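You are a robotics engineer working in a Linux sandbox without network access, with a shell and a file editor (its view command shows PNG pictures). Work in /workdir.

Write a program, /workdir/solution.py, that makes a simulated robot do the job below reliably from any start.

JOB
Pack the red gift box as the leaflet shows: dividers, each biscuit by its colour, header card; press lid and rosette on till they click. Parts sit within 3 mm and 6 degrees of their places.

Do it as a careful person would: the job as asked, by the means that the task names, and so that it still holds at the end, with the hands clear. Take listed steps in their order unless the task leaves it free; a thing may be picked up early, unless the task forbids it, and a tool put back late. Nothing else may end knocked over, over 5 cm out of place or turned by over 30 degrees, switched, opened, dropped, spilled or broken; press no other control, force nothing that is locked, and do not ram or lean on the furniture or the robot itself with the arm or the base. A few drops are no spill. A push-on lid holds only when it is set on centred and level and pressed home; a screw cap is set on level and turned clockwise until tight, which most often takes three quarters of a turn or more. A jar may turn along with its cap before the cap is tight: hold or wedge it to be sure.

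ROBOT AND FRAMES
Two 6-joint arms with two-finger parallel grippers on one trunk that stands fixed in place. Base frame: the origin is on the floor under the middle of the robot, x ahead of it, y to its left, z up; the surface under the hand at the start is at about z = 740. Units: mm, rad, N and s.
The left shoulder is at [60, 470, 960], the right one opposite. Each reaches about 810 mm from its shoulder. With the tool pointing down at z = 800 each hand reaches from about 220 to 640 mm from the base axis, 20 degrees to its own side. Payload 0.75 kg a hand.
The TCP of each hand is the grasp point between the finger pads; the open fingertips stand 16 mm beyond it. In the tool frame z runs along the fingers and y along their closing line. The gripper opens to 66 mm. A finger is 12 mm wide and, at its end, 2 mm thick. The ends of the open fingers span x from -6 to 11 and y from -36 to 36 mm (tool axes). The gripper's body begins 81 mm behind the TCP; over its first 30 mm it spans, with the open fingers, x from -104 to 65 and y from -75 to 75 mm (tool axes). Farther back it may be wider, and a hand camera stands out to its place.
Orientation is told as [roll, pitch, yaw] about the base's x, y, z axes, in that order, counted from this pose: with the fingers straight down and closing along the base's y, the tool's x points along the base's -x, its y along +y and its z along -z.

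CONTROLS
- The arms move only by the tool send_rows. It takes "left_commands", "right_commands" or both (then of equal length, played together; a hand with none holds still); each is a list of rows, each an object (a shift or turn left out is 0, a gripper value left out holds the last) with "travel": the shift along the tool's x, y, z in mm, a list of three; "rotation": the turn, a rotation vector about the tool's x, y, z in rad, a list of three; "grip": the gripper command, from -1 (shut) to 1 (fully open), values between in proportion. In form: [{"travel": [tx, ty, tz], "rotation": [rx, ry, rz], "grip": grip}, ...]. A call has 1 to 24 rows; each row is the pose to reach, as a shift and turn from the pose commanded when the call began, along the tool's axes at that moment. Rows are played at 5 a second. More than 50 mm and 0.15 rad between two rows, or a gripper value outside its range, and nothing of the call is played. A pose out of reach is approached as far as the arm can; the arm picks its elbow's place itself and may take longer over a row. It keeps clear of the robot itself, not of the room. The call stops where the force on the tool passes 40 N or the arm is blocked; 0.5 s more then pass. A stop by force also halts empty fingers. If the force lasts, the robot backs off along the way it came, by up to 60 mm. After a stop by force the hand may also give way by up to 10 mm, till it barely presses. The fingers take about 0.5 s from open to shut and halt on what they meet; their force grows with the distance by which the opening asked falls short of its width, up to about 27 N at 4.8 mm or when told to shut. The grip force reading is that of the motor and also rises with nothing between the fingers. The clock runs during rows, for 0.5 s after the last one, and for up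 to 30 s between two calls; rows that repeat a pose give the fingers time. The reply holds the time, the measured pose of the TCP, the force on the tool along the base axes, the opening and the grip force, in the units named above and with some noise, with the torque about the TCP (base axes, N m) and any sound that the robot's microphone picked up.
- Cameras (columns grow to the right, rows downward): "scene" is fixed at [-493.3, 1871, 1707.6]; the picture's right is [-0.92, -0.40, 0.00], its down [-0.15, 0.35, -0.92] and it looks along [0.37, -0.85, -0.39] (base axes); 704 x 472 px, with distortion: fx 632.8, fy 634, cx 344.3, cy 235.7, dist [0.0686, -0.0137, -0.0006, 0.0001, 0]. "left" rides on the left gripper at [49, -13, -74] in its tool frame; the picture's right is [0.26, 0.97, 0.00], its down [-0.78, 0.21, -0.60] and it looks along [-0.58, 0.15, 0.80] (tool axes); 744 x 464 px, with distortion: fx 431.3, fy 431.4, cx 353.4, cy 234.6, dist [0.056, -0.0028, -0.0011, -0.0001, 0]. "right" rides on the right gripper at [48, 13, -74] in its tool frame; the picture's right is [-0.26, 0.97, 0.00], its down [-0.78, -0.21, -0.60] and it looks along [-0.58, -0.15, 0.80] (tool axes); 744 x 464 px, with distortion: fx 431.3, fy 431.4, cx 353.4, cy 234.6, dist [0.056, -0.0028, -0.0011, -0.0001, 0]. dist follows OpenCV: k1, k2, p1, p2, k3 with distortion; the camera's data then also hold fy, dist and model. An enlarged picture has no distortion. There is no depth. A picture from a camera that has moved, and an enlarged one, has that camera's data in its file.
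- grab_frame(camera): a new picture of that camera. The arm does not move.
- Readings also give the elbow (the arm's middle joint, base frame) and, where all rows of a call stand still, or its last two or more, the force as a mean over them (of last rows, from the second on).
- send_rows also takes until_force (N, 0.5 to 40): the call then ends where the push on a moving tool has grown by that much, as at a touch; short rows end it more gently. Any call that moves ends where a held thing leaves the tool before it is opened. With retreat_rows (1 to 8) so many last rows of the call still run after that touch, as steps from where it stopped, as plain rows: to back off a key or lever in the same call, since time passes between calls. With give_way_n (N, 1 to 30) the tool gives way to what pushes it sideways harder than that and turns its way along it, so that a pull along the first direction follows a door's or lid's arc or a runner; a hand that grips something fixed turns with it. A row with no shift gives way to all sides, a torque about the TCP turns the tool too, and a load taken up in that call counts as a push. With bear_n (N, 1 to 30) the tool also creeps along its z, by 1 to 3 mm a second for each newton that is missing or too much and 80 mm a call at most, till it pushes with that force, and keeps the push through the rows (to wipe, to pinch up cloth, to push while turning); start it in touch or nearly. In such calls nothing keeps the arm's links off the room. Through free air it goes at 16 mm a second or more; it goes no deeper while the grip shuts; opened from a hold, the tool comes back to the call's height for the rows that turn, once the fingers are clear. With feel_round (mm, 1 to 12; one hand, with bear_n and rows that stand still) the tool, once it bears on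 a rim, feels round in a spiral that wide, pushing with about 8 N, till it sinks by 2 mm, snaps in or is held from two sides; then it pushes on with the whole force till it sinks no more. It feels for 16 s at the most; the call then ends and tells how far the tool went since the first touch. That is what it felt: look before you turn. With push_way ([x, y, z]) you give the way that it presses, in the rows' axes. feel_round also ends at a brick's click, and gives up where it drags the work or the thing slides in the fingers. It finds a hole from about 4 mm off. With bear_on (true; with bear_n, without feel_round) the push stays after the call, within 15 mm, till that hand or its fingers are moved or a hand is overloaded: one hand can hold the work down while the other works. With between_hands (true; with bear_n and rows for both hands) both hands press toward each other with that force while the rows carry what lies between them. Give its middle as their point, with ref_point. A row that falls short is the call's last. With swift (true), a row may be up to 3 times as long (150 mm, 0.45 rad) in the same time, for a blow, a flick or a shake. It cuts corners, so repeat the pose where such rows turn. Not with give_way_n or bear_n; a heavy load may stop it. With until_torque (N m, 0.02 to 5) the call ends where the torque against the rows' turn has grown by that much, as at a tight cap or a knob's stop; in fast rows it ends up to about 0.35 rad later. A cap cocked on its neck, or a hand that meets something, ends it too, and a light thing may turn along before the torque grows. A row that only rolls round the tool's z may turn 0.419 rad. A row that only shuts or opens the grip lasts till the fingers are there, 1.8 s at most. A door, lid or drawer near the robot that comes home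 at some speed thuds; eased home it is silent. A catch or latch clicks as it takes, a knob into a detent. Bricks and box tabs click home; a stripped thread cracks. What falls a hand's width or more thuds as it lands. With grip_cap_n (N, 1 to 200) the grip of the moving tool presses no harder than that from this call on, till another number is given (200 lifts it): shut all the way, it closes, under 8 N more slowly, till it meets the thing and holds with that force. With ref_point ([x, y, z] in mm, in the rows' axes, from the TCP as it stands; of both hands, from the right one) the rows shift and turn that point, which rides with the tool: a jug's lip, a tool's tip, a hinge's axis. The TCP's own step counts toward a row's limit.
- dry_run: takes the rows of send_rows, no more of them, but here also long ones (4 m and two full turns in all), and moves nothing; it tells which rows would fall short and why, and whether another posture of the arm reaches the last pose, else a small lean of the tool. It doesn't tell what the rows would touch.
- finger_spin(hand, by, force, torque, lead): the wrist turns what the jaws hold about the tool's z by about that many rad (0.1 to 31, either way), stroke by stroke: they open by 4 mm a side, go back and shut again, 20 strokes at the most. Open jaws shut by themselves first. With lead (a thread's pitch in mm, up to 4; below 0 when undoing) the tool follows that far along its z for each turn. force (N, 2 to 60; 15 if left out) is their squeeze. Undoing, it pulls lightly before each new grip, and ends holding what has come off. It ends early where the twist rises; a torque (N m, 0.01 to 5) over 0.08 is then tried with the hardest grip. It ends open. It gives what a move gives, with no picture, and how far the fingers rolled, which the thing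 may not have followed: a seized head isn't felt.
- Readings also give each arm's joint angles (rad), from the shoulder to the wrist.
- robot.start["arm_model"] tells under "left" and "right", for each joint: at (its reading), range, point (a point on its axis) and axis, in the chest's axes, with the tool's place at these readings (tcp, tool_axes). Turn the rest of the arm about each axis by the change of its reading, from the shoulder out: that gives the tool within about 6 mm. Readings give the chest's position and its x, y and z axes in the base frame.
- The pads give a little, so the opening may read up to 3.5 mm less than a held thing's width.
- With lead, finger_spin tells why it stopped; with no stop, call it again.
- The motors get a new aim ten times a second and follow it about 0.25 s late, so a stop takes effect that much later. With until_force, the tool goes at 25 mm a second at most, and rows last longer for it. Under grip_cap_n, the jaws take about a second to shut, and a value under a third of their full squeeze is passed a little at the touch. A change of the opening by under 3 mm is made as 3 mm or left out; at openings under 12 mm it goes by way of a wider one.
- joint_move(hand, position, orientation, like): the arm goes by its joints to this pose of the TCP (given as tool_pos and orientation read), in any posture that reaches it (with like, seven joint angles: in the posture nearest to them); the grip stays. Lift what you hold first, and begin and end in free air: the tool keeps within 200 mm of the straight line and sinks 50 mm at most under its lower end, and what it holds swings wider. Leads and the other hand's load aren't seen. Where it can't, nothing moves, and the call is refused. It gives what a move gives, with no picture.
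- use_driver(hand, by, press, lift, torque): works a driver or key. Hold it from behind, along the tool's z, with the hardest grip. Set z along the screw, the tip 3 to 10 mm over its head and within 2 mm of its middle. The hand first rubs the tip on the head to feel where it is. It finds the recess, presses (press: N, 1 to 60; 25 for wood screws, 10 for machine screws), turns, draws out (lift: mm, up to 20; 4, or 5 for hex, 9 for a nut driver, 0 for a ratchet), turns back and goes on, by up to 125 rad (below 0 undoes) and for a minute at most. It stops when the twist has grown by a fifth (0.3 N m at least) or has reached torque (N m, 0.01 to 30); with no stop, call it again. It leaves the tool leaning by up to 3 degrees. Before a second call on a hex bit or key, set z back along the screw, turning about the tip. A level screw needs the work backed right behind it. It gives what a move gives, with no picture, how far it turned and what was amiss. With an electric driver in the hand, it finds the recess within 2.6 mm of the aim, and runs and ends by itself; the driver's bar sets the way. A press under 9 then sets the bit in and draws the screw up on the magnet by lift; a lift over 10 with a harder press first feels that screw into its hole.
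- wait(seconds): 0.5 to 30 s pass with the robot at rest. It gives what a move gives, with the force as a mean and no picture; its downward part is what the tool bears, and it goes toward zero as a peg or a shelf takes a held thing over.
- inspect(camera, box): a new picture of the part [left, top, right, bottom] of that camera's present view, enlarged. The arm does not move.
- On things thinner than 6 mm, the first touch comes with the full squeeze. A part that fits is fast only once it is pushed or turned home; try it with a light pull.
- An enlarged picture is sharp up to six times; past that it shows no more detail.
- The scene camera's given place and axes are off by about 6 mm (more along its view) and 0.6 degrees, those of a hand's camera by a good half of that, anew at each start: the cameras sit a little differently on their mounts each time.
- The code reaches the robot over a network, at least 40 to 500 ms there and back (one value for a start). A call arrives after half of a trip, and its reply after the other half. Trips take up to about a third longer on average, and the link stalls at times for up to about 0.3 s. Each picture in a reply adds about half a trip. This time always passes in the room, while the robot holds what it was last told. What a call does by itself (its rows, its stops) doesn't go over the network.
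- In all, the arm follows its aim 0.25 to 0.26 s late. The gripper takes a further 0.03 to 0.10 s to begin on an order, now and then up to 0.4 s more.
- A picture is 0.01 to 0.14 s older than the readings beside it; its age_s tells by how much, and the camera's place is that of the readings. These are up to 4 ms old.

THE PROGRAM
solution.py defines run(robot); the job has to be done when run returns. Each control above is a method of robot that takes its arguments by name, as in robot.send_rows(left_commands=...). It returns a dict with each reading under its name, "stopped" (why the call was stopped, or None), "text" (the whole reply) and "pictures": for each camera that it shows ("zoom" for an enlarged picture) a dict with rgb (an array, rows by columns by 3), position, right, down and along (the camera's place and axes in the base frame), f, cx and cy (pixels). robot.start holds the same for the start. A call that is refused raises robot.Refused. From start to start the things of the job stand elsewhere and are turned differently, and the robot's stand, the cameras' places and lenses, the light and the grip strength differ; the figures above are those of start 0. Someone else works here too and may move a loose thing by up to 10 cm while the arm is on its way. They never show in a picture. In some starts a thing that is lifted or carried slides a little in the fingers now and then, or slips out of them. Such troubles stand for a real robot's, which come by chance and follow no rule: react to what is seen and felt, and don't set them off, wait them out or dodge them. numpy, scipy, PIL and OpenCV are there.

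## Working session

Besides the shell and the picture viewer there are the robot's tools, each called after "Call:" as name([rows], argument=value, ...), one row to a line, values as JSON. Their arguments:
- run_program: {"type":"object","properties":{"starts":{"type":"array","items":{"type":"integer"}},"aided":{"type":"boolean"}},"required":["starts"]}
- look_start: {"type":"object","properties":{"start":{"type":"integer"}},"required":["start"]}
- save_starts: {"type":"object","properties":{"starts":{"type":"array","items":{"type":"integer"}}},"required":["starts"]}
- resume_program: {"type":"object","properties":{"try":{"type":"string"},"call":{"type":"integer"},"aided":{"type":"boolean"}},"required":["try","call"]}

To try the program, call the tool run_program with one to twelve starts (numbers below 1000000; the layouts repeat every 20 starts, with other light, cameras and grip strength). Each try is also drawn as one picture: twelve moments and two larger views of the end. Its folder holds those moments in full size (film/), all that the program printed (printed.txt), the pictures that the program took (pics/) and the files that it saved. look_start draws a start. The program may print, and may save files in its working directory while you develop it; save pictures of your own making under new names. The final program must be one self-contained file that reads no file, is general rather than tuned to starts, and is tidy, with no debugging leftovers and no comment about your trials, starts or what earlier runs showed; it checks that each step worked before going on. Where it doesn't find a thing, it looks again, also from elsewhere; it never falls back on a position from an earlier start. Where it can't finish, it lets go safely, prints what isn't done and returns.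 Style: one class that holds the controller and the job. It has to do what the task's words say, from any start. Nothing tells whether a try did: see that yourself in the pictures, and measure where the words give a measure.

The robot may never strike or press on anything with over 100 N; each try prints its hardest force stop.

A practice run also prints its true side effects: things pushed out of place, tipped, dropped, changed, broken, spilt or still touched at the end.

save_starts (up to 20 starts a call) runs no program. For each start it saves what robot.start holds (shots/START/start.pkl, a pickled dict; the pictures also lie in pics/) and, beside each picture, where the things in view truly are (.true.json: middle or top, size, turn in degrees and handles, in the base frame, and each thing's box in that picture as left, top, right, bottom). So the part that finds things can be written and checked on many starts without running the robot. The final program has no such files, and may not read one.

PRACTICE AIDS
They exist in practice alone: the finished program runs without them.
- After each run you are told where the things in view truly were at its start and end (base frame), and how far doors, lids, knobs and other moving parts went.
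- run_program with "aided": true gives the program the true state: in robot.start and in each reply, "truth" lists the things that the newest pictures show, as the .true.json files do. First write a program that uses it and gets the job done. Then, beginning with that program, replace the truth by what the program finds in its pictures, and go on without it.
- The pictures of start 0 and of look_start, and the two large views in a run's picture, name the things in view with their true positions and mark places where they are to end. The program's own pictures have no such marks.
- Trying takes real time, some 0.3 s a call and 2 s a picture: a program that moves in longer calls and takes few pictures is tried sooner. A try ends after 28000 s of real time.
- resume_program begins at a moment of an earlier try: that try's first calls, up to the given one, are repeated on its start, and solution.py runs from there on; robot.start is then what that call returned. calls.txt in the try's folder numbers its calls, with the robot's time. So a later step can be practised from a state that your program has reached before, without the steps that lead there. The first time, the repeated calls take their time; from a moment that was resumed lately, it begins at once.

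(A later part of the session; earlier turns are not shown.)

```bash
cd /workdir && sed -n 1,330p solution.py
```

```text
import functools
import itertools
from types import SimpleNamespace as Record

import cv2
import numpy as np
from scipy.spatial.distance import cdist
from scipy.spatial.transform import Rotation

X, Y, Z = np.eye(3)
DOWN = np.diag([-1.0, 1.0, -1.0])


# ---------------------------------------------------------------- poses

def turn(vector):
    """Rotation matrix of a rotation vector."""
    return cv2.Rodrigues(np.asarray(vector, float))[0]


def about(axis, angle):
    return turn(np.multiply(axis, angle))


def turn_vector(matrix):
    return Rotation.from_matrix(matrix[:3, :3]).as_rotvec()


def pose(place=(0, 0, 0), axes=np.eye(3)):
    result = np.eye(4)
    result[:3, :3] = axes
    result[:3, 3] = place
    return result


def twist(six):
    """Pose made of a shift and a rotation vector."""
    return pose(six[:3], turn(six[3:6]))


def six_of(frame):
    return np.r_[frame[:3, 3], turn_vector(frame)]


def small_twist(frame):
    return np.r_[frame[:3, 3], frame[2, 1], frame[0, 2], frame[1, 0]]


def inverse(frame):
    return pose(-frame[:3, 3] @ frame[:3, :3], frame[:3, :3].T)


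def carry(frame, points):
    return np.asarray(points, float) @ frame[:3, :3].T + frame[:3, 3]


def unit(vectors):
    vectors = np.asarray(vectors, float)
    return vectors / np.maximum(np.linalg.norm(vectors, axis=-1, keepdims=True), 1e-9)


def shifted(frame, shift):
    return pose(frame[:3, 3] + shift, frame[:3, :3])


def blend(first, second, share):
    """The pose that lies this share of the way from the first to the second."""
    axes = turn(share * turn_vector(second[:3, :3] @ first[:3, :3].T)) @ first[:3, :3]
    return pose(first[:3, 3] + share * (second[:3, 3] - first[:3, 3]), axes)


def difference(frame, other):
    """Shift and turn, in base axes, that take the other pose to this one."""
    return np.r_[frame[:3, 3] - other[:3, 3], turn_vector(frame[:3, :3] @ other[:3, :3].T)]


def distance(frame, other):
    return np.linalg.norm(frame[:3, 3] - other[:3, 3])


def hand_axes(yaw, tilt=0.0):
    """The fingers point down, then swing forward by the tilt, away from the hand's camera."""
    return about(Z, yaw) @ about(Y, -tilt) @ DOWN
# ---------------------------------------------------------------- pictures

def make_view(picture, balance=(1.0, 1.0, 1.0), fingers=()):
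    """A picture without distortion, with its camera's data. Each finger is a set of points in the camera's frame."""
    rgb = np.minimum(np.asarray(picture["rgb"], np.float32) * np.float32(balance), np.float32(255 * min(balance)))
    focal, centre = float(picture["f"]), np.array([picture["cx"], picture["cy"]], float)
    if "dist" in picture:
        given = np.array([[focal, 0, centre[0]], [0, picture["fy"], centre[1]], [0, 0, 1]])
        wanted = np.array([[focal, 0, centre[0]], [0, focal, centre[1]], [0, 0, 1]])
        rgb = cv2.undistort(rgb, given, np.asarray(picture["dist"], float), None, wanted)
    axes = Rotation.from_matrix(np.column_stack([picture[k] for k in ("right", "down", "along")]))
    view = Record(rgb=rgb, focal=focal, centre=centre, read=pose(picture["position"], axes.as_matrix()))
    view.free = free_of_robot(view, fingers)
    return view


def free_of_robot(view, fingers):
    """Zero on the picture's margin, on the fingers and on large dark patches that reach in; else one."""
    hidden = np.zeros(view.rgb.shape[:2], np.uint8)
    for points in fingers:
        cv2.fillConvexPoly(hidden, cv2.convexHull(project(view, points).astype(np.int32)), 1)
    hidden = grow(hidden, 9)
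    _, labels, stats, _ = cv2.connectedComponentsWithStats((is_robot(view.rgb) & ~hidden).astype(np.uint8))
    reaching = np.setdiff1d(np.r_[labels[[0, -1]].ravel(), labels[:, [0, -1]].ravel()], 0)
    patches = np.isin(labels, reaching[stats[reaching, cv2.CC_STAT_AREA] > 1000])
    return np.pad(~(hidden | grow(patches, 5))[2:-2, 2:-2], 2).astype(np.float32)


def grow(mask, size):
    return cv2.dilate(mask.astype(np.uint8), np.ones((size, size), np.uint8)) > 0


def dimming(rgb):
    """Gains that make the fingers, the darkest sixth of a hand camera's picture, dark where it is overexposed."""
    return np.full(3, min(1.0, 38 / np.percentile(rgb.mean(-1), 15)))


def white_balance(rgb):
    """Gains that make the table, the commonest light and pale surface, grey."""
    top = rgb.max(-1)
    pale = rgb[(top > 110) & (top < 0.96 * top.max()) & (rgb.min(-1) > 0.65 * top)]
    return np.median(pale.mean(1, keepdims=True) / pale, 0) if len(pale) > 2000 else np.ones(3)


def project(view, points):
    """Pixels of points that are given in the camera's frame."""
    return view.centre + view.focal * points[..., :2] / np.maximum(points[..., 2:], 1.0)


def sample(image, pixels):
    pixels = np.asarray(pixels, np.float32)
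    if not pixels.size:
        return np.zeros(pixels.shape[:2] + image.shape[2:], np.float32)
    return cv2.remap(image, pixels[..., 0], pixels[..., 1], cv2.INTER_LINEAR, borderMode=cv2.BORDER_CONSTANT)


def redness(rgb):
    return (rgb[..., 0] - np.maximum(rgb[..., 1], rgb[..., 2])) / (rgb[..., 0] + 25.0)


def yellowness(rgb):
    return (rgb[..., 1] - rgb[..., 2]) / (rgb[..., 1] + 25.0)


def goldness(rgb):
    """Above zero where a colour is nearer to yellow than wood is, however pale."""
    return rgb @ np.float32([-0.6, 1, -0.4]) / (rgb[..., 1] + 25.0)


def paleness(rgb):
    return rgb.min(-1) / (rgb.max(-1) + 1.0)


def is_robot(rgb):
    top = rgb.max(-1)
    return (top < 85) & (top - rgb.min(-1) < 0.3 * top + 12)


def is_red(rgb):
    return (redness(rgb) > 0.36) & (yellowness(rgb) < 0.15)


def is_yellow(rgb):
    return (yellowness(rgb) > np.maximum(0.19, 0.12 + 1.1 * redness(rgb))) & (redness(rgb) > -0.03)


def is_gold(rgb):
    return (goldness(rgb) > 0) & (yellowness(rgb) > 0.09) & (redness(rgb) > -0.03)


def is_wood(rgb):
    return (redness(rgb) > 0.1) & (redness(rgb) < 0.26) & (yellowness(rgb) > 0.16) & (yellowness(rgb) < 0.45)


def is_cream(rgb):
    return (yellowness(rgb) > 0.04) & (paleness(rgb) > 0.62)


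def is_pink(rgb):
    return (yellowness(rgb) < -0.11) & (rgb[..., 0] > 1.12 * rgb[..., 1] + 5) & (redness(rgb) < 0.33)


def is_green(rgb):
    return rgb[..., 1] > 1.1 * np.maximum(rgb[..., 0], rgb[..., 2]) + 4


def is_brown(rgb):
    return (redness(rgb) > 0.19) & (redness(rgb) < 0.42) & (yellowness(rgb) > 0.04) & (yellowness(rgb) < 0.26)


def is_white(rgb):
    return (paleness(rgb) > 0.84) & (rgb.max(-1) > 85)


def red_edge(inside, outside):
    return (redness(inside) > 0.25) & (yellowness(inside) < 0.15) & (redness(inside) > redness(outside) + 0.2) \
        & (outside[..., 1] > inside[..., 1] + 15) & ~is_robot(outside) & ~is_yellow(outside)


def yellow_edge(inside, outside):
    """Near the box, yellow takes on some of its red."""
    return (yellowness(inside) > np.maximum(0.19, yellowness(outside) + 0.09)) & ~is_robot(outside)


def gold_edge(inside, outside):
    return (is_yellow(inside) | is_gold(inside)) & (goldness(inside) > goldness(outside) + 0.03) & ~is_robot(outside)


def ink_edge(inside, outside):
    return (redness(inside) > redness(outside) + 0.06) & (redness(outside) < 0.42) & (yellowness(outside) > 0.02) \
        & (inside[..., 1] < outside[..., 1])


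def clear_edge(inside, outside):
    return (inside.sum(-1) < outside.sum(-1)) & ~is_robot(inside)


def icing_edge(test):
    return lambda inside, outside: test(inside) & ~is_robot(outside) & ~test(outside)


def white_edge(inside, outside):
    """In the box, white takes on some of its colours."""
    tinted = (paleness(inside) > 0.6) & (paleness(inside) > paleness(outside) + 0.2)
    return (is_white(inside) | tinted) & ~is_robot(inside) & ~is_robot(outside)


def dark_edge(inside, outside):
    return is_robot(inside) & (outside.sum(-1) > 1.5 * inside.sum(-1) + 40)


# ---------------------------------------------------------------- outlines

def line(start, end, outward, test, bevel=0.0, spacing=3.0):
    """Points on a straight edge, with its direction, its outer side and the test of its colours."""
    start, end = np.asarray(start, float), np.asarray(end, float)
    count = max(2, int(np.linalg.norm(end - start) / spacing))
    points = start + np.outer((np.arange(count) + 0.5) / count, end - start)
    return Record(points=points, along=np.tile(unit(end - start), (count, 1)),
                  outward=np.tile(np.asarray(outward, float), (count, 1)), test=test, bevel=bevel, rough=0.0)


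def circle(count):
    angles = np.linspace(0, 2 * np.pi, count, endpoint=False)
    return np.column_stack([np.cos(angles), np.sin(angles), np.zeros(count)])


def turned(eye, rings, test, rough=0.0):
    """Silhouette of a body that is round about z, give or take rough mm. A ring is radius, height and rounding."""
    edges, rings = [], np.array(rings, float)
    for outward in np.split(circle(72), 8):
        wide, deep = rings[:, :1] - outward @ eye, eye[2] - rings[:, 1:2]
        radius, height, bevel = rings[np.argmax(np.arctan2(wide, deep) + rings[:, 2:] / np.hypot(wide, deep), 0)].T
        edges.append(Record(points=radius[:, None] * outward + np.outer(height, Z), along=np.cross(Z, outward),
                            outward=outward, test=test, bevel=bevel.mean(), rough=rough))
    return edges


def thin(edge, keep):
    edge.points, edge.along, edge.outward = edge.points[keep], edge.along[keep], edge.outward[keep]


def prism(eye, corners, axis, low, high, test, bevel=0.0, spacing=3.0, trim=0.0, ends=(True, True)):
    """Silhouette of a polygon, counter-clockwise about the axis, that is drawn out along that axis."""
    corners = np.asarray(corners, float)
    following = np.roll(corners, -1, 0)
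    normals = unit(np.cross(following - corners, axis))
    facing = np.sum(normals * (eye - corners), 1) > 0
    edges = []
    for i, (start, end, normal) in enumerate(zip(corners, following, normals)):
        cut = unit(end - start) * trim
        for level, sign, wanted in ((low, -1, ends[0]), (high, 1, ends[1])):
            if wanted and (sign * (eye @ axis - level) > 0) != facing[i]:
                edges.append(line(start + cut + level * axis, end - cut + level * axis,
                                  normal + sign * axis, test, bevel, spacing))
        if facing[i] != facing[i - 1] and high - low > 10:
            edges.append(line(start + (low + trim) * axis, start + (high - trim) * axis,
                              normal + normals[i - 1], test, bevel, spacing))
    return edges


def rectangle(half_x, half_y, middle_x=0.0):
    return [(middle_x + sx * half_x, sy * half_y, 0) for sx, sy in ((1, -1), (1, 1), (-1, 1), (-1, -1))]


# ---------------------------------------------------------------- fitting outlines to pictures

def find_edges(view, edges, placed, reach):
    """Looks across each expected edge point, up to reach mm, for a step between the right colours."""
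    points, along, outward = (np.vstack([getattr(e, key) for e in edges]) for key in ("points", "along", "outward"))
    group = np.concatenate([np.full(len(e.points), i) for i, e in enumerate(edges)])
    bevel, rough = np.array([(e.bevel, e.rough) for e in edges])[group].T
    seen = carry(placed, points)
    scale = view.focal / max(np.median(np.r_[seen[:, 2], placed[2, 3]]), 60.0)
    width = float(np.clip(scale * max(reach, 2.5 * rough.max(initial=0)), 2.0, 70.0))
    pixels = project(view, seen)
    tangent = unit(project(view, carry(placed, points + 0.1 * along)) - pixels)
    normal = tangent[:, ::-1] * (1, -1)
    normal *= np.sign(np.sum(normal * (project(view, carry(placed, points + 0.1 * outward)) - pixels), 1))[:, None]
    pixels = pixels + normal * (bevel * view.focal / np.maximum(seen[:, 2], 1.0))[:, None]
    size = np.array(view.rgb.shape[1::-1])
    shown = (seen[:, 2] > 25) & np.all((pixels > 4) & (pixels < size - 5), 1)
    margin = 5
    steps = np.arange(-2 * int(np.ceil(width)) - margin, 2 * int(np.ceil(width)) + margin + 1) * 0.5
    across = np.clip(pixels, -100, 2000)[:, None] + steps[None, :, None] * normal[:, None]
    profile = sum(sample(view.rgb, across + k * tangent[:, None]) for k in (-1.5, -0.5, 0.5, 1.5)) / 4
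    slope = np.linalg.norm(profile[:, 4:] + profile[:, 3:-1] - profile[:, 1:-3] - profile[:, :-4], axis=2) / 2
    before, here, after = (slope[:, margin - 2 + k:slope.shape[1] - margin + 2 + k] for k in (-1, 0, 1))
    inside, outside = profile[:, :-2 * margin], profile[:, 2 * margin:]
    near_inside = profile[:, 2:-2 * margin + 2]
    good = (here >= before) & (here > after) & (here > 5) & shown[:, None]
    good &= np.all((across > 1) & (across < size - 2), 2)[:, 2 * margin:]
    for test in {e.test for e in edges}:
        rows = np.isin(group, [i for i, e in enumerate(edges) if e.test is test])
        good[rows] &= test(inside[rows], outside[rows]) | test(near_inside[rows], outside[rows])
    offsets = steps[margin:-margin]
    score = np.where(good, here / (1 + (offsets / width) ** 2), 0)
    best = score.argmax(1)
    rows = np.flatnonzero(score.max(1) > 0)
    a, b, c = (s[rows, best[rows]] for s in (before, here, after))
    offset = offsets[best[rows]] + 0.25 * (a - c) / np.minimum(a - 2 * b + c, -1e-6)
    facing = np.column_stack([np.ones(len(points)), np.minimum(outward ** 2, 1)])
    return Record(points=points[rows], normal=normal[rows], bevel=bevel[rows], group=group[rows], width=width,
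                  pixels=pixels[rows] + offset[:, None] * normal[rows], rough=scale * rough[rows],
                  facing=facing[rows], expected=(shown & ~is_robot(outside[:, len(offsets) // 2])) @ facing)
```

Call:
run_program(starts=[2012,2013,2014,2015,2016,2017,2018,2019,2020,2021,2022,2023])

```text
start 2012: the program ran to its end; ended at 1719 s after 864 calls; force stops 0; side effects: none; picture: runs/062_start2012/film.png
truly, at the start (base frame, mm): long divider middle [414.0, -400.0, 762.0], turned -90.0 degrees; long divider middle [446.0, -400.0, 762.0], turned -90.0 degrees; short divider middle [318.0, -400.0, 762.0], turned -90.0 degrees; short divider middle [350.0, -400.0, 762.0], turned -90.0 degrees; short divider middle [382.0, -400.0, 762.0], turned -90.0 degrees; iced biscuit middle [479.0, 212.0, 752.0], turned -153.0 degrees; iced biscuit middle [380.0, 102.0, 752.0], turned -58.0 degrees; iced biscuit middle [396.0, 166.0, 752.0], turned -41.0 degrees; iced biscuit middle [433.0, 297.0, 752.0], turned 20.0 degrees; iced biscuit middle [463.0, 149.0, 752.0], turned 12.0 degrees; iced biscuit middle [496.0, 276.0, 752.0], turned 149.0 degrees; iced biscuit middle [415.0, 229.0, 752.0], turned -60.0 degrees; iced biscuit middle [525.0, 131.0, 752.0], turned -107.0 degrees; iced biscuit middle [544.0, 192.0, 752.0], turned 112.0 degrees; iced biscuit middle [441.0, 82.0, 752.0], turned -128.0 degrees; iced biscuit middle [506.0, 64.0, 752.0], turned -136.0 degrees
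truly, at the end (base frame, mm): long divider middle [514.0, -155.0, 758.0], turned -90.0 degrees; long divider middle [466.0, -155.0, 758.0], turned -90.0 degrees; short divider middle [490.0, -106.0, 758.0], turned -180.0 degrees; short divider middle [490.0, -154.0, 758.0], turned 180.0 degrees; short divider middle [490.0, -203.0, 758.0], turned -180.0 degrees; iced biscuit middle [443.0, -83.0, 752.0], turned -168.0 degrees; iced biscuit middle [442.0, -131.0, 752.0], turned -73.0 degrees; iced biscuit middle [442.0, -179.0, 752.0], turned -71.0 degrees; iced biscuit middle [490.0, -178.0, 752.0], turned -10.0 degrees; iced biscuit middle [490.0, -82.0, 752.0], turned -19.0 degrees; iced biscuit middle [490.0, -130.0, 752.0], turned 119.0 degrees; iced biscuit middle [539.0, -130.0, 752.0], turned -106.0 degrees; iced biscuit middle [490.0, -227.0, 752.0], turned -138.0 degrees; iced biscuit middle [538.0, -82.0, 752.0], turned 66.0 degrees; iced biscuit middle [443.0, -227.0, 752.0], turned -143.0 degrees; iced biscuit middle [538.0, -178.0, 752.0], turned -136.0 degrees
The box is packed.

start 2013: the program ran to its end; ended at 1460 s after 740 calls; force stops 0; side effects: none; picture: runs/062_start2013/film.png
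truly, at the start (base frame, mm): long divider middle [364.0, -200.0, 762.0], turned -90.0 degrees; long divider middle [396.0, -200.0, 762.0], turned -90.0 degrees; short divider middle [268.0, -200.0, 762.0], turned -90.0 degrees; short divider middle [300.0, -200.0, 762.0], turned -90.0 degrees; short divider middle [332.0, -200.0, 762.0], turned -90.0 degrees; iced biscuit middle [404.0, 415.0, 752.0], turned -140.0 degrees; iced biscuit middle [333.0, 285.0, 752.0], turned -45.0 degrees; iced biscuit middle [333.0, 351.0, 752.0], turned -28.0 degrees; iced biscuit middle [339.0, 487.0, 752.0], turned 33.0 degrees; iced biscuit middle [403.0, 351.0, 752.0], turned 25.0 degrees; iced biscuit middle [405.0, 481.0, 752.0], turned 162.0 degrees; iced biscuit middle [337.0, 417.0, 752.0], turned -47.0 degrees; iced biscuit middle [467.0, 347.0, 752.0], turned -94.0 degrees; iced biscuit middle [471.0, 411.0, 752.0], turned 126.0 degrees; iced biscuit middle [396.0, 280.0, 752.0], turned -114.0 degrees; iced biscuit middle [464.0, 278.0, 752.0], turned -122.0 degrees
truly, at the end (base frame, mm): long divider middle [416.0, 44.0, 758.0], turned -90.0 degrees; long divider middle [464.0, 44.0, 758.0], turned -90.0 degrees; short divider middle [440.0, -4.0, 758.0], turned -180.0 degrees; short divider middle [440.0, 92.0, 758.0], turned -180.0 degrees; short divider middle [440.0, 44.0, 758.0], turned -180.0 degrees; iced biscuit middle [393.0, 116.0, 752.0], turned -175.0 degrees; iced biscuit middle [392.0, 19.0, 752.0], turned -43.0 degrees; iced biscuit middle [441.0, 21.0, 752.0], turned -11.0 degrees; iced biscuit middle [440.0, 116.0, 752.0], turned -1.0 degrees; iced biscuit middle [440.0, 68.0, 752.0], turned 117.0 degrees; iced biscuit middle [489.0, 68.0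, 752.0], turned -77.0 degrees; iced biscuit middle [489.0, 19.0, 752.0], turned -120.0 degrees; iced biscuit middle [488.0, 116.0, 752.0], turned 91.0 degrees; iced biscuit middle [392.0, -28.0, 752.0], turned -129.0 degrees; iced biscuit middle [441.0, -29.0, 752.0], turned -137.0 degrees; iced biscuit middle [488.0, -29.0, 752.0], turned -33.0 degrees
The box is packed.

start 2014: the program ran to its end; ended at 1608 s after 803 calls; force stops 0; side effects: none; picture: runs/062_start2014/film.png
truly, at the start (base frame, mm): long divider middle [414.0, -300.0, 762.0], turned -90.0 degrees; long divider middle [446.0, -300.0, 762.0], turned -90.0 degrees; short divider middle [318.0, -300.0, 762.0], turned -90.0 degrees; short divider middle [350.0, -300.0, 762.0], turned -90.0 degrees; short divider middle [382.0, -300.0, 762.0], turned -90.0 degrees; iced biscuit middle [496.0, 279.0, 752.0], turned -133.0 degrees; iced biscuit middle [442.0, 141.0, 752.0], turned -38.0 degrees; iced biscuit middle [435.0, 207.0, 752.0], turned -21.0 degrees; iced biscuit middle [423.0, 342.0, 752.0], turned 40.0 degrees; iced biscuit middle [504.0, 215.0, 752.0], turned 32.0 degrees; iced biscuit middle [490.0, 345.0, 752.0], turned 169.0 degrees; iced biscuit middle [430.0, 273.0, 752.0], turned -40.0 degrees; iced biscuit middle [567.0, 219.0, 752.0], turned -87.0 degrees; iced biscuit middle [564.0, 283.0, 752.0], turned 133.0 degrees; iced biscuit middle [506.0, 144.0, 752.0], turned -107.0 degrees; iced biscuit middle [573.0, 151.0, 752.0], turned -115.0 degrees
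truly, at the end (base frame, mm): long divider middle [514.0, -57.0, 758.0], turned -90.0 degrees; long divider middle [466.0, -57.0, 758.0], turned -90.0 degrees; short divider middle [490.0, -106.0, 758.0], turned 180.0 degrees; short divider middle [490.0, -57.0, 758.0], turned 180.0 degrees; short divider middle [491.0, -9.0, 758.0], turned 180.0 degrees; iced biscuit middle [443.0, 14.0, 752.0], turned -149.0 degrees; iced biscuit middle [442.0, -34.0, 752.0], turned -38.0 degrees; iced biscuit middle [491.0, -33.0, 752.0], turned -36.0 degrees; iced biscuit middle [443.0, -130.0, 752.0], turned -20.0 degrees; iced biscuit middle [539.0, -129.0, 752.0], turned -13.0 degrees; iced biscuit middle [539.0, 14.0, 752.0], turned 153.0 degrees; iced biscuit middle [490.0, -82.0, 752.0], turned -86.0 degrees; iced biscuit middle [491.0, -128.0, 752.0], turned -132.0 degrees; iced biscuit middle [442.0, -82.0, 752.0], turned 119.0 degrees; iced biscuit middle [538.0, -33.0, 752.0], turned -108.0 degrees; iced biscuit middle [540.0, -81.0, 752.0], turned -86.0 degrees
The box is packed.

start 2015: the program ran to its end; ended at 1768 s after 791 calls; force stops 0; side effects: none; picture: runs/062_start2015/film.png
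truly, at the start (base frame, mm): long divider middle [414.0, -250.0, 762.0], turned -90.0 degrees; long divider middle [446.0, -250.0, 762.0], turned -90.0 degrees; short divider middle [318.0, -250.0, 762.0], turned -90.0 degrees; short divider middle [350.0, -250.0, 762.0], turned -90.0 degrees; short divider middle [382.0, -250.0, 762.0], turned -90.0 degrees; iced biscuit middle [465.0, 338.0, 752.0], turned -131.0 degrees; iced biscuit middle [415.0, 199.0, 752.0], turned -36.0 degrees; iced biscuit middle [405.0, 264.0, 752.0], turned -19.0 degrees; iced biscuit middle [390.0, 399.0, 752.0], turned 42.0 degrees; iced biscuit middle [474.0, 274.0, 752.0], turned 34.0 degrees; iced biscuit middle [457.0, 404.0, 752.0], turned 171.0 degrees; iced biscuit middle [399.0, 330.0, 752.0], turned -38.0 degrees; iced biscuit middle [538.0, 280.0, 752.0], turned -85.0 degrees; iced biscuit middle [532.0, 344.0, 752.0], turned 134.0 degrees; iced biscuit middle [478.0, 204.0, 752.0], turned -106.0 degrees; iced biscuit middle [545.0, 212.0, 752.0], turned -114.0 degrees
truly, at the end (base frame, mm): long divider middle [469.0, -5.0, 758.0], turned -90.0 degrees; long divider middle [517.0, -5.0, 758.0], turned -90.0 degrees; short divider middle [492.0, 43.0, 758.0], turned -180.0 degrees; short divider middle [492.0, -5.0, 758.0], turned -180.0 degrees; short divider middle [493.0, -53.0, 758.0], turned 180.0 degrees; iced biscuit middle [445.0, 66.0, 752.0], turned -161.0 degrees; iced biscuit middle [493.0, 66.0, 752.0], turned -52.0 degrees; iced biscuit middle [444.0, -30.0, 752.0], turned -34.0 degrees; iced biscuit middle [540.0, 19.0, 752.0], turned 118.0 degrees; iced biscuit middle [445.0, 17.0, 752.0], turned 19.0 degrees; iced biscuit middle [493.0, 20.0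, 752.0], turned 141.0 degrees; iced biscuit middle [492.0, -28.0, 752.0], turned 37.0 degrees; iced biscuit middle [542.0, -29.0, 752.0], turned -175.0 degrees; iced biscuit middle [540.0, 69.0, 752.0], turned 104.0 degrees; iced biscuit middle [444.0, -77.0, 752.0], turned -120.0 degrees; iced biscuit middle [493.0, -78.0, 752.0], turned -144.0 degrees
Trouble: the lid is not where it was
The box is packed.

start 2016: the program ran to its end; ended at 1554 s after 841 calls; force stops 0; side effects: none; picture: runs/062_start2016/film.png
truly, at the start (base frame, mm): long divider middle [364.0, -300.0, 762.0], turned -90.0 degrees; long divider middle [396.0, -300.0, 762.0], turned -90.0 degrees; short divider middle [268.0, -300.0, 762.0], turned -90.0 degrees; short divider middle [300.0, -300.0, 762.0], turned -90.0 degrees; short divider middle [332.0, -300.0, 762.0], turned -90.0 degrees; iced biscuit middle [412.0, 308.0, 752.0], turned -126.0 degrees; iced biscuit middle [374.0, 165.0, 752.0], turned -31.0 degrees; iced biscuit middle [359.0, 229.0, 752.0], turned -14.0 degrees; iced biscuit middle [332.0, 362.0, 752.0], turned 47.0 degrees; iced biscuit middle [427.0, 245.0, 752.0], turned 39.0 degrees; iced biscuit middle [398.0, 373.0, 752.0], turned 176.0 degrees; iced biscuit middle [347.0, 294.0, 752.0], turned -33.0 degrees; iced biscuit middle [490.0, 257.0, 752.0], turned -80.0 degrees; iced biscuit middle [478.0, 320.0, 752.0], turned 140.0 degrees; iced biscuit middle [437.0, 175.0, 752.0], turned -101.0 degrees; iced biscuit middle [503.0, 189.0, 752.0], turned -108.0 degrees
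truly, at the end (base frame, mm): long divider middle [465.0, -56.0, 758.0], turned -90.0 degrees; long divider middle [416.0, -56.0, 758.0], turned -90.0 degrees; short divider middle [441.0, -104.0, 758.0], turned -180.0 degrees; short divider middle [440.0, -56.0, 758.0], turned -180.0 degrees; short divider middle [440.0, -8.0, 758.0], turned -180.0 degrees; iced biscuit middle [393.0, 15.0, 752.0], turned -155.0 degrees; iced biscuit middle [489.0, -128.0, 752.0], turned -46.0 degrees; iced biscuit middle [441.0, -33.0, 752.0], turned -29.0 degrees; iced biscuit middle [392.0, -129.0, 752.0], turned -57.0 degrees; iced biscuit middle [394.0, -34.0, 752.0], turned 25.0 degrees; iced biscuit middle [393.0, -80.0, 752.0], turned 147.0 degrees; iced biscuit middle [489.0, -31.0, 752.0], turned -152.0 degrees; iced biscuit middle [440.0, -129.0, 752.0], turned -168.0 degrees; iced biscuit middle [488.0, 16.0, 752.0], turned 111.0 degrees; iced biscuit middle [440.0, -80.0, 752.0], turned -120.0 degrees; iced biscuit middle [489.0, -79.0, 752.0], turned -143.0 degrees
The box is packed.

start 2017: the program ran to its end; ended at 1990 s after 935 calls; force stops 0; side effects: none; picture: runs/062_start2017/film.png
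truly, at the start (base frame, mm): long divider middle [364.0, -400.0, 762.0], turned -90.0 degrees; long divider middle [396.0, -400.0, 762.0], turned -90.0 degrees; short divider middle [268.0, -400.0, 762.0], turned -90.0 degrees; short divider middle [300.0, -400.0, 762.0], turned -90.0 degrees; short divider middle [332.0, -400.0, 762.0], turned -90.0 degrees; iced biscuit middle [411.0, 185.0, 752.0], turned -139.0 degrees; iced biscuit middle [343.0, 53.0, 752.0], turned -44.0 degrees; iced biscuit middle [342.0, 119.0, 752.0], turned -27.0 degrees; iced biscuit middle [345.0, 255.0, 752.0], turned 35.0 degrees; iced biscuit middle [412.0, 120.0, 752.0], turned 26.0 degrees; iced biscuit middle [412.0, 251.0, 752.0], turned 163.0 degrees; iced biscuit middle [344.0, 185.0, 752.0], turned -46.0 degrees; iced biscuit middle [476.0, 118.0, 752.0], turned -92.0 degrees; iced biscuit middle [479.0, 182.0, 752.0], turned 127.0 degrees; iced biscuit middle [407.0, 50.0, 752.0], turned -113.0 degrees; iced biscuit middle [475.0, 49.0, 752.0], turned -121.0 degrees
truly, at the end (base frame, mm): long divider middle [466.0, -154.0, 758.0], turned -90.0 degrees; long divider middle [417.0, -154.0, 758.0], turned -90.0 degrees; short divider middle [441.0, -202.0, 758.0], turned -180.0 degrees; short divider middle [442.0, -106.0, 758.0], turned -180.0 degrees; short divider middle [442.0, -154.0, 758.0], turned -180.0 degrees; iced biscuit middle [490.0, -178.0, 752.0], turned -151.0 degrees; iced biscuit middle [394.0, -129.0, 752.0], turned -58.0 degrees; iced biscuit middle [394.0, -179.0, 752.0], turned 48.0 degrees; iced biscuit middle [442.0, -178.0, 752.0], turned -9.0 degrees; iced biscuit middle [443.0, -84.0, 752.0], turned 27.0 degrees; iced biscuit middle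 [442.0, -131.0, 752.0], turned 134.0 degrees; iced biscuit middle [490.0, -130.0, 752.0], turned -51.0 degrees; iced biscuit middle [392.0, -82.0, 752.0], turned -91.0 degrees; iced biscuit middle [491.0, -82.0, 752.0], turned 113.0 degrees; iced biscuit middle [394.0, -226.0, 752.0], turned -127.0 degrees; iced biscuit middle [441.0, -226.0, 752.0], turned -120.0 degrees
The box is packed.

start 2018: the program ran to its end; ended at 1806 s after 908 calls; force stops 0; side effects: none; picture: runs/062_start2018/film.png
truly, at the start (base frame, mm): long divider middle [464.0, -250.0, 762.0], turned -90.0 degrees; long divider middle [496.0, -250.0, 762.0], turned -90.0 degrees; short divider middle [368.0, -250.0, 762.0], turned -90.0 degrees; short divider middle [400.0, -250.0, 762.0], turned -90.0 degrees; short divider middle [432.0, -250.0, 762.0], turned -90.0 degrees; iced biscuit middle [483.0, 343.0, 752.0], turned -128.0 degrees; iced biscuit middle [441.0, 201.0, 752.0], turned -33.0 degrees; iced biscuit middle [427.0, 266.0, 752.0], turned -16.0 degrees; iced biscuit middle [405.0, 400.0, 752.0], turned 45.0 degrees; iced biscuit middle [496.0, 280.0, 752.0], turned 37.0 degrees; iced biscuit middle [471.0, 408.0, 752.0], turned 174.0 degrees; iced biscuit middle [417.0, 331.0, 752.0], turned -35.0 degrees; iced biscuit middle [559.0, 289.0, 752.0], turned -82.0 degrees; iced biscuit middle [550.0, 353.0, 752.0], turned 138.0 degrees; iced biscuit middle [504.0, 210.0, 752.0], turned -103.0 degrees; iced biscuit middle [570.0, 222.0, 752.0], turned -110.0 degrees
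truly, at the end (base frame, mm): long divider middle [517.0, -5.0, 758.0], turned -90.0 degrees; long divider middle [565.0, -5.0, 758.0], turned -90.0 degrees; short divider middle [541.0, 43.0, 758.0], turned -180.0 degrees; short divider middle [541.0, -53.0, 758.0], turned 180.0 degrees; short divider middle [541.0, -5.0, 758.0], turned -180.0 degrees; iced biscuit middle [493.0, 68.0, 752.0], turned -158.0 degrees; iced biscuit middle [492.0, 19.0, 752.0], turned -33.0 degrees; iced biscuit middle [540.0, 19.0, 752.0], turned 59.0 degrees; iced biscuit middle [493.0, -76.0, 752.0], turned -30.0 degrees; iced biscuit middle [542.0, 66.0, 752.0], turned 22.0 degrees; iced biscuit middle [589.0, 67.0, 752.0], turned -142.0 degrees; iced biscuit middle [588.0, 18.0, 752.0], turned 55.0 degrees; iced biscuit middle [588.0, -29.0, 752.0], turned -141.0 degrees; iced biscuit middle [493.0, -30.0, 752.0], turned 107.0 degrees; iced biscuit middle [540.0, -30.0, 752.0], turned -134.0 degrees; iced biscuit middle [541.0, -77.0, 752.0], turned -141.0 degrees
The box is packed.

start 2019: the program ran to its end; ended at 1761 s after 843 calls; force stops 0; side effects: none; picture: runs/062_start2019/film.png
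truly, at the start (base frame, mm): long divider middle [414.0, -250.0, 762.0], turned -90.0 degrees; long divider middle [446.0, -250.0, 762.0], turned -90.0 degrees; short divider middle [318.0, -250.0, 762.0], turned -90.0 degrees; short divider middle [350.0, -250.0, 762.0], turned -90.0 degrees; short divider middle [382.0, -250.0, 762.0], turned -90.0 degrees; iced biscuit middle [426.0, 349.0, 752.0], turned -113.0 degrees; iced biscuit middle [421.0, 201.0, 752.0], turned -18.0 degrees; iced biscuit middle [392.0, 261.0, 752.0], turned -1.0 degrees; iced biscuit middle [336.0, 385.0, 752.0], turned 60.0 degrees; iced biscuit middle [455.0, 291.0, 752.0], turned 52.0 degrees; iced biscuit middle [398.0, 409.0, 752.0], turned -171.0 degrees; iced biscuit middle [366.0, 321.0, 752.0], turned -20.0 degrees; iced biscuit middle [513.0, 316.0, 752.0], turned -67.0 degrees; iced biscuit middle [489.0, 376.0, 752.0], turned 152.0 degrees; iced biscuit middle [480.0, 225.0, 752.0], turned -88.0 degrees; iced biscuit middle [542.0, 254.0, 752.0], turned -96.0 degrees
truly, at the end (base frame, mm): long divider middle [514.0, -6.0, 758.0], turned -90.0 degrees; long divider middle [466.0, -7.0, 758.0], turned -90.0 degrees; short divider middle [490.0, 41.0, 758.0], turned -180.0 degrees; short divider middle [490.0, -7.0, 758.0], turned -180.0 degrees; short divider middle [490.0, -54.0, 758.0], turned 180.0 degrees; iced biscuit middle [443.0, 64.0, 752.0], turned -144.0 degrees; iced biscuit middle [538.0, -78.0, 752.0], turned -33.0 degrees; iced biscuit middle [442.0, -31.0, 752.0], turned -17.0 degrees; iced biscuit middle [538.0, 16.0, 752.0], turned 150.0 degrees; iced biscuit middle [491.0, 64.0, 752.0], turned 37.0 degrees; iced biscuit middle [540.0, 66.0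, 752.0], turned 173.0 degrees; iced biscuit middle [490.0, -30.0, 752.0], turned 67.0 degrees; iced biscuit middle [538.0, -31.0, 752.0], turned -7.0 degrees; iced biscuit middle [490.0, 16.0, 752.0], turned 123.0 degrees; iced biscuit middle [442.0, -78.0, 752.0], turned -119.0 degrees; iced biscuit middle [489.0, -78.0, 752.0], turned -51.0 degrees
Trouble: the right arm cannot reach along its way
Trouble: the right arm cannot reach its goal
Trouble: the right arm cannot reach its goal
The box is packed.

start 2020: the program ran to its end; ended at 1735 s after 793 calls; force stops 0; side effects: none; picture: runs/062_start2020/film.png
truly, at the start (base frame, mm): long divider middle [364.0, -300.0, 762.0], turned -90.0 degrees; long divider middle [396.0, -300.0, 762.0], turned -90.0 degrees; short divider middle [268.0, -300.0, 762.0], turned -90.0 degrees; short divider middle [300.0, -300.0, 762.0], turned -90.0 degrees; short divider middle [332.0, -300.0, 762.0], turned -90.0 degrees; iced biscuit middle [391.0, 292.0, 752.0], turned -143.0 degrees; iced biscuit middle [314.0, 166.0, 752.0], turned -48.0 degrees; iced biscuit middle [318.0, 232.0, 752.0], turned -31.0 degrees; iced biscuit middle [330.0, 367.0, 752.0], turned 30.0 degrees; iced biscuit middle [387.0, 227.0, 752.0], turned 22.0 degrees; iced biscuit middle [397.0, 358.0, 752.0], turned 159.0 degrees; iced biscuit middle [325.0, 298.0, 752.0], turned -50.0 degrees; iced biscuit middle [451.0, 221.0, 752.0], turned -97.0 degrees; iced biscuit middle [459.0, 285.0, 752.0], turned 123.0 degrees; iced biscuit middle [377.0, 158.0, 752.0], turned -117.0 degrees; iced biscuit middle [444.0, 152.0, 752.0], turned -125.0 degrees
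truly, at the end (base frame, mm): long divider middle [418.0, -56.0, 758.0], turned -90.0 degrees; long divider middle [466.0, -56.0, 758.0], turned -90.0 degrees; short divider middle [442.0, -104.0, 758.0], turned -180.0 degrees; short divider middle [442.0, -56.0, 758.0], turned -180.0 degrees; short divider middle [442.0, -8.0, 758.0], turned -179.0 degrees; iced biscuit middle [396.0, 16.0, 752.0], turned -158.0 degrees; iced biscuit middle [395.0, -33.0, 752.0], turned -48.0 degrees; iced biscuit middle [491.0, 16.0, 752.0], turned -31.0 degrees; iced biscuit middle [394.0, -129.0, 752.0], turned -14.0 degrees; iced biscuit middle [490.0, -128.0, 752.0], turned -8.0 degrees; iced biscuit middle [443.0, -32.0, 752.0], turned 129.0 degrees; iced biscuit middle [491.0, -30.0, 752.0], turned 55.0 degrees; iced biscuit middle [442.0, -128.0, 752.0], turned -127.0 degrees; iced biscuit middle [394.0, -81.0, 752.0], turned 108.0 degrees; iced biscuit middle [442.0, -80.0, 752.0], turned -133.0 degrees; iced biscuit middle [491.0, -80.0, 752.0], turned -140.0 degrees
The box is packed.

start 2021: the program ran to its end; ended at 1794 s after 861 calls; force stops 0; side effects: none; picture: runs/062_start2021/film.png
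truly, at the start (base frame, mm): long divider middle [364.0, -350.0, 762.0], turned -90.0 degrees; long divider middle [396.0, -350.0, 762.0], turned -90.0 degrees; short divider middle [268.0, -350.0, 762.0], turned -90.0 degrees; short divider middle [300.0, -350.0, 762.0], turned -90.0 degrees; short divider middle [332.0, -350.0, 762.0], turned -90.0 degrees; iced biscuit middle [412.0, 250.0, 752.0], turned -120.0 degrees; iced biscuit middle [390.0, 104.0, 752.0], turned -25.0 degrees; iced biscuit middle [368.0, 166.0, 752.0], turned -8.0 degrees; iced biscuit middle [326.0, 295.0, 752.0], turned 54.0 degrees; iced biscuit middle [433.0, 189.0, 752.0], turned 45.0 degrees; iced biscuit middle [391.0, 313.0, 752.0], turned -178.0 degrees; iced biscuit middle [348.0, 229.0, 752.0], turned -27.0 degrees; iced biscuit middle [494.0, 208.0, 752.0], turned -73.0 degrees; iced biscuit middle [476.0, 270.0, 752.0], turned 146.0 degrees; iced biscuit middle [451.0, 121.0, 752.0], turned -94.0 degrees; iced biscuit middle [516.0, 142.0, 752.0], turned -102.0 degrees
truly, at the end (base frame, mm): long divider middle [465.0, -107.0, 758.0], turned -90.0 degrees; long divider middle [416.0, -107.0, 758.0], turned -90.0 degrees; short divider middle [441.0, -156.0, 758.0], turned 180.0 degrees; short divider middle [441.0, -59.0, 758.0], turned 180.0 degrees; short divider middle [441.0, -107.0, 758.0], turned 180.0 degrees; iced biscuit middle [393.0, -35.0, 752.0], turned -135.0 degrees; iced biscuit middle [393.0, -83.0, 752.0], turned -26.0 degrees; iced biscuit middle [490.0, -35.0, 752.0], turned 6.0 degrees; iced biscuit middle [394.0, -178.0, 752.0], turned -7.0 degrees; iced biscuit middle [442.0, -34.0, 752.0], turned 45.0 degrees; iced biscuit middle [393.0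, -132.0, 752.0], turned 122.0 degrees; iced biscuit middle [441.0, -130.0, 752.0], turned -72.0 degrees; iced biscuit middle [441.0, -179.0, 752.0], turned -134.0 degrees; iced biscuit middle [442.0, -82.0, 752.0], turned 131.0 degrees; iced biscuit middle [491.0, -81.0, 752.0], turned -123.0 degrees; iced biscuit middle [490.0, -130.0, 752.0], turned -132.0 degrees
The box is packed.

start 2022: the program ran to its end; ended at 1522 s after 847 calls; force stops 0; side effects: none; picture: runs/062_start2022/film.png
truly, at the start (base frame, mm): long divider middle [364.0, -200.0, 762.0], turned -90.0 degrees; long divider middle [396.0, -200.0, 762.0], turned -90.0 degrees; short divider middle [268.0, -200.0, 762.0], turned -90.0 degrees; short divider middle [300.0, -200.0, 762.0], turned -90.0 degrees; short divider middle [332.0, -200.0, 762.0], turned -90.0 degrees; iced biscuit middle [372.0, 402.0, 752.0], turned -127.0 degrees; iced biscuit middle [331.0, 259.0, 752.0], turned -33.0 degrees; iced biscuit middle [318.0, 324.0, 752.0], turned -16.0 degrees; iced biscuit middle [294.0, 458.0, 752.0], turned 46.0 degrees; iced biscuit middle [386.0, 338.0, 752.0], turned 37.0 degrees; iced biscuit middle [360.0, 466.0, 752.0], turned 174.0 degrees; iced biscuit middle [307.0, 389.0, 752.0], turned -34.0 degrees; iced biscuit middle [449.0, 348.0, 752.0], turned -81.0 degrees; iced biscuit middle [439.0, 412.0, 752.0], turned 138.0 degrees; iced biscuit middle [394.0, 268.0, 752.0], turned -102.0 degrees; iced biscuit middle [461.0, 281.0, 752.0], turned -110.0 degrees
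truly, at the end (base frame, mm): long divider middle [417.0, 44.0, 758.0], turned -90.0 degrees; long divider middle [465.0, 44.0, 758.0], turned -90.0 degrees; short divider middle [441.0, -4.0, 758.0], turned 180.0 degrees; short divider middle [441.0, 92.0, 758.0], turned 0.0 degrees; short divider middle [441.0, 44.0, 758.0], turned 180.0 degrees; iced biscuit middle [393.0, 116.0, 752.0], turned -157.0 degrees; iced biscuit middle [394.0, 67.0, 752.0], turned -47.0 degrees; iced biscuit middle [441.0, 21.0, 752.0], turned 1.0 degrees; iced biscuit middle [440.0, 117.0, 752.0], turned 7.0 degrees; iced biscuit middle [442.0, 67.0, 752.0], turned 130.0 degrees; iced biscuit middle [489.0, 67.0, 752.0], turned -60.0 degrees; iced biscuit middle [490.0, 19.0, 752.0], turned -111.0 degrees; iced biscuit middle [488.0, 116.0, 752.0], turned 109.0 degrees; iced biscuit middle [441.0, -28.0, 752.0], turned -124.0 degrees; iced biscuit middle [489.0, -29.0, 752.0], turned 144.0 degrees; header card middle [529.0, 45.0, 779.0], turned -90.0 degrees
Trouble: the lid does not go on
The box is packed.

start 2023: the program ran to its end; ended at 1457 s after 803 calls; force stops 0; side effects: none; picture: runs/062_start2023/film.png
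truly, at the start (base frame, mm): long divider middle [364.0, -350.0, 762.0], turned -90.0 degrees; long divider middle [396.0, -350.0, 762.0], turned -90.0 degrees; short divider middle [268.0, -350.0, 762.0], turned -90.0 degrees; short divider middle [300.0, -350.0, 762.0], turned -90.0 degrees; short divider middle [332.0, -350.0, 762.0], turned -90.0 degrees; iced biscuit middle [381.0, 205.0, 752.0], turned -128.0 degrees; iced biscuit middle [339.0, 63.0, 752.0], turned -33.0 degrees; iced biscuit middle [326.0, 128.0, 752.0], turned -16.0 degrees; iced biscuit middle [303.0, 262.0, 752.0], turned 46.0 degrees; iced biscuit middle [394.0, 142.0, 752.0], turned 37.0 degrees; iced biscuit middle [369.0, 270.0, 752.0], turned 174.0 degrees; iced biscuit middle [316.0, 193.0, 752.0], turned -35.0 degrees; iced biscuit middle [457.0, 152.0, 752.0], turned -82.0 degrees; iced biscuit middle [448.0, 216.0, 752.0], turned 138.0 degrees; iced biscuit middle [403.0, 72.0, 752.0], turned -102.0 degrees; iced biscuit middle [469.0, 84.0, 752.0], turned -110.0 degrees
truly, at the end (base frame, mm): long divider middle [466.0, -105.0, 758.0], turned -90.0 degrees; long divider middle [418.0, -105.0, 758.0], turned -90.0 degrees; short divider middle [442.0, -153.0, 758.0], turned 180.0 degrees; short divider middle [442.0, -56.0, 758.0], turned 180.0 degrees; short divider middle [442.0, -105.0, 758.0], turned 180.0 degrees; iced biscuit middle [394.0, -32.0, 752.0], turned -127.0 degrees; iced biscuit middle [393.0, -81.0, 752.0], turned -47.0 degrees; iced biscuit middle [393.0, -128.0, 752.0], turned -30.0 degrees; iced biscuit middle [443.0, -129.0, 752.0], turned 30.0 degrees; iced biscuit middle [491.0, -177.0, 752.0], turned 22.0 degrees; iced biscuit middle [491.0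, -32.0, 752.0], turned 69.0 degrees; iced biscuit middle [490.0, -80.0, 752.0], turned -64.0 degrees; iced biscuit middle [441.0, -178.0, 752.0], turned -96.0 degrees; iced biscuit middle [441.0, -80.0, 752.0], turned 139.0 degrees; iced biscuit middle [394.0, -178.0, 752.0], turned -118.0 degrees; iced biscuit middle [491.0, -128.0, 752.0], turned -124.0 degrees
The box is packed.
```

```bash
cd /workdir && cp solution.py tmp/final_062.py && cat tmp/ends.py && python tmp/ends.py 062 2; ls runs/062_start2022 | head -20; cat runs/062_start2022/printed.txt; cat tmp/fin.py | head -40
```

```text
import sys,glob,cv2,numpy as np
ims=[]
for d in sorted(glob.glob('runs/%s*'%sys.argv[1])):
    P=sorted(p for p in glob.glob(d+'/pics/*') if p.endswith(('.png','.jpg')))
    for p in P[-int(sys.argv[2]):]:
        im=cv2.resize(cv2.imread(p)[::-1,::-1],(400,250)); cv2.putText(im,d[-4:],(4,18),0,0.6,(0,255,255),2); ims.append(im)
while len(ims)%4: ims.append(0*ims[0])
cv2.imwrite('tmp/a.jpg',np.vstack([np.hstack(ims[i:i+4]) for i in range(0,len(ims),4)]),[1,88])
calls.txt
film
film.png
pics
printed.txt
solution.py
Trouble: the lid does not go on
The box is packed.
import sys,glob,pickle,numpy as np
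sys.argv=sys.argv
exec(open('tmp/off.py').read())
def final(run):
    V,M=load(run); T=V[-1]['truth']; job=job_at(M['end'][1]); 
    # use the newest truth that lists each thing
    for v in V[::-1]:
        T=v['truth']
        if sum('divider' in t['name'] for t in T)==5 and sum('biscuit' in t['name'] for t in T)>=10: break
    B=job.box(); D=[]
    for t in T:
        if 'divider' in t['name']:
            p=carry(inverse(B),t['centre'])[:2]; D.append(p-np.array([np.sign(p[0])*24,0] if 'long' in t['name'] else [0,np.round(p[1]/48)*48]))
    e=np.mean(D,0); out=[]
    for t in T:
        if 'biscuit' in t['name']:
            p=carry(inverse(B),t['centre'])[:2]-e; q=np.array([np.round(p[0]/48)*48,np.round((p[1]-24)/48)*48+24]); out.append((*q,*(p-q)))
    return np.array(out),np.array(D)-e,T
if __name__=='__main__':
  A=[]
  for pat in sys.argv[1:]:
    for d in sorted(glob.glob('runs/%s*'%pat)):
        if 'The box is packed' not in open(d+'/dev.txt').read(): continue
        o,D,T=final(d.split('/')[1]); n=np.hypot(o[:,2],o[:,3]); A.append(o)
        print(d,len(o),np.sort(n)[::-1][:4].round(1),'div',np.abs(D).max().round(1), 'strokes',open(d+'/dev.txt').read().count('STROKE'))
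  A=np.vstack(A); n=np.hypot(A[:,2],A[:,3]); print(len(n),'rms',A[:,2:].std(0),'mean',A[:,2:].mean(0),[(t,int((n>t).sum())) for t in(1.5,2,2.5,3)])
  print(T[0],T[6])
```

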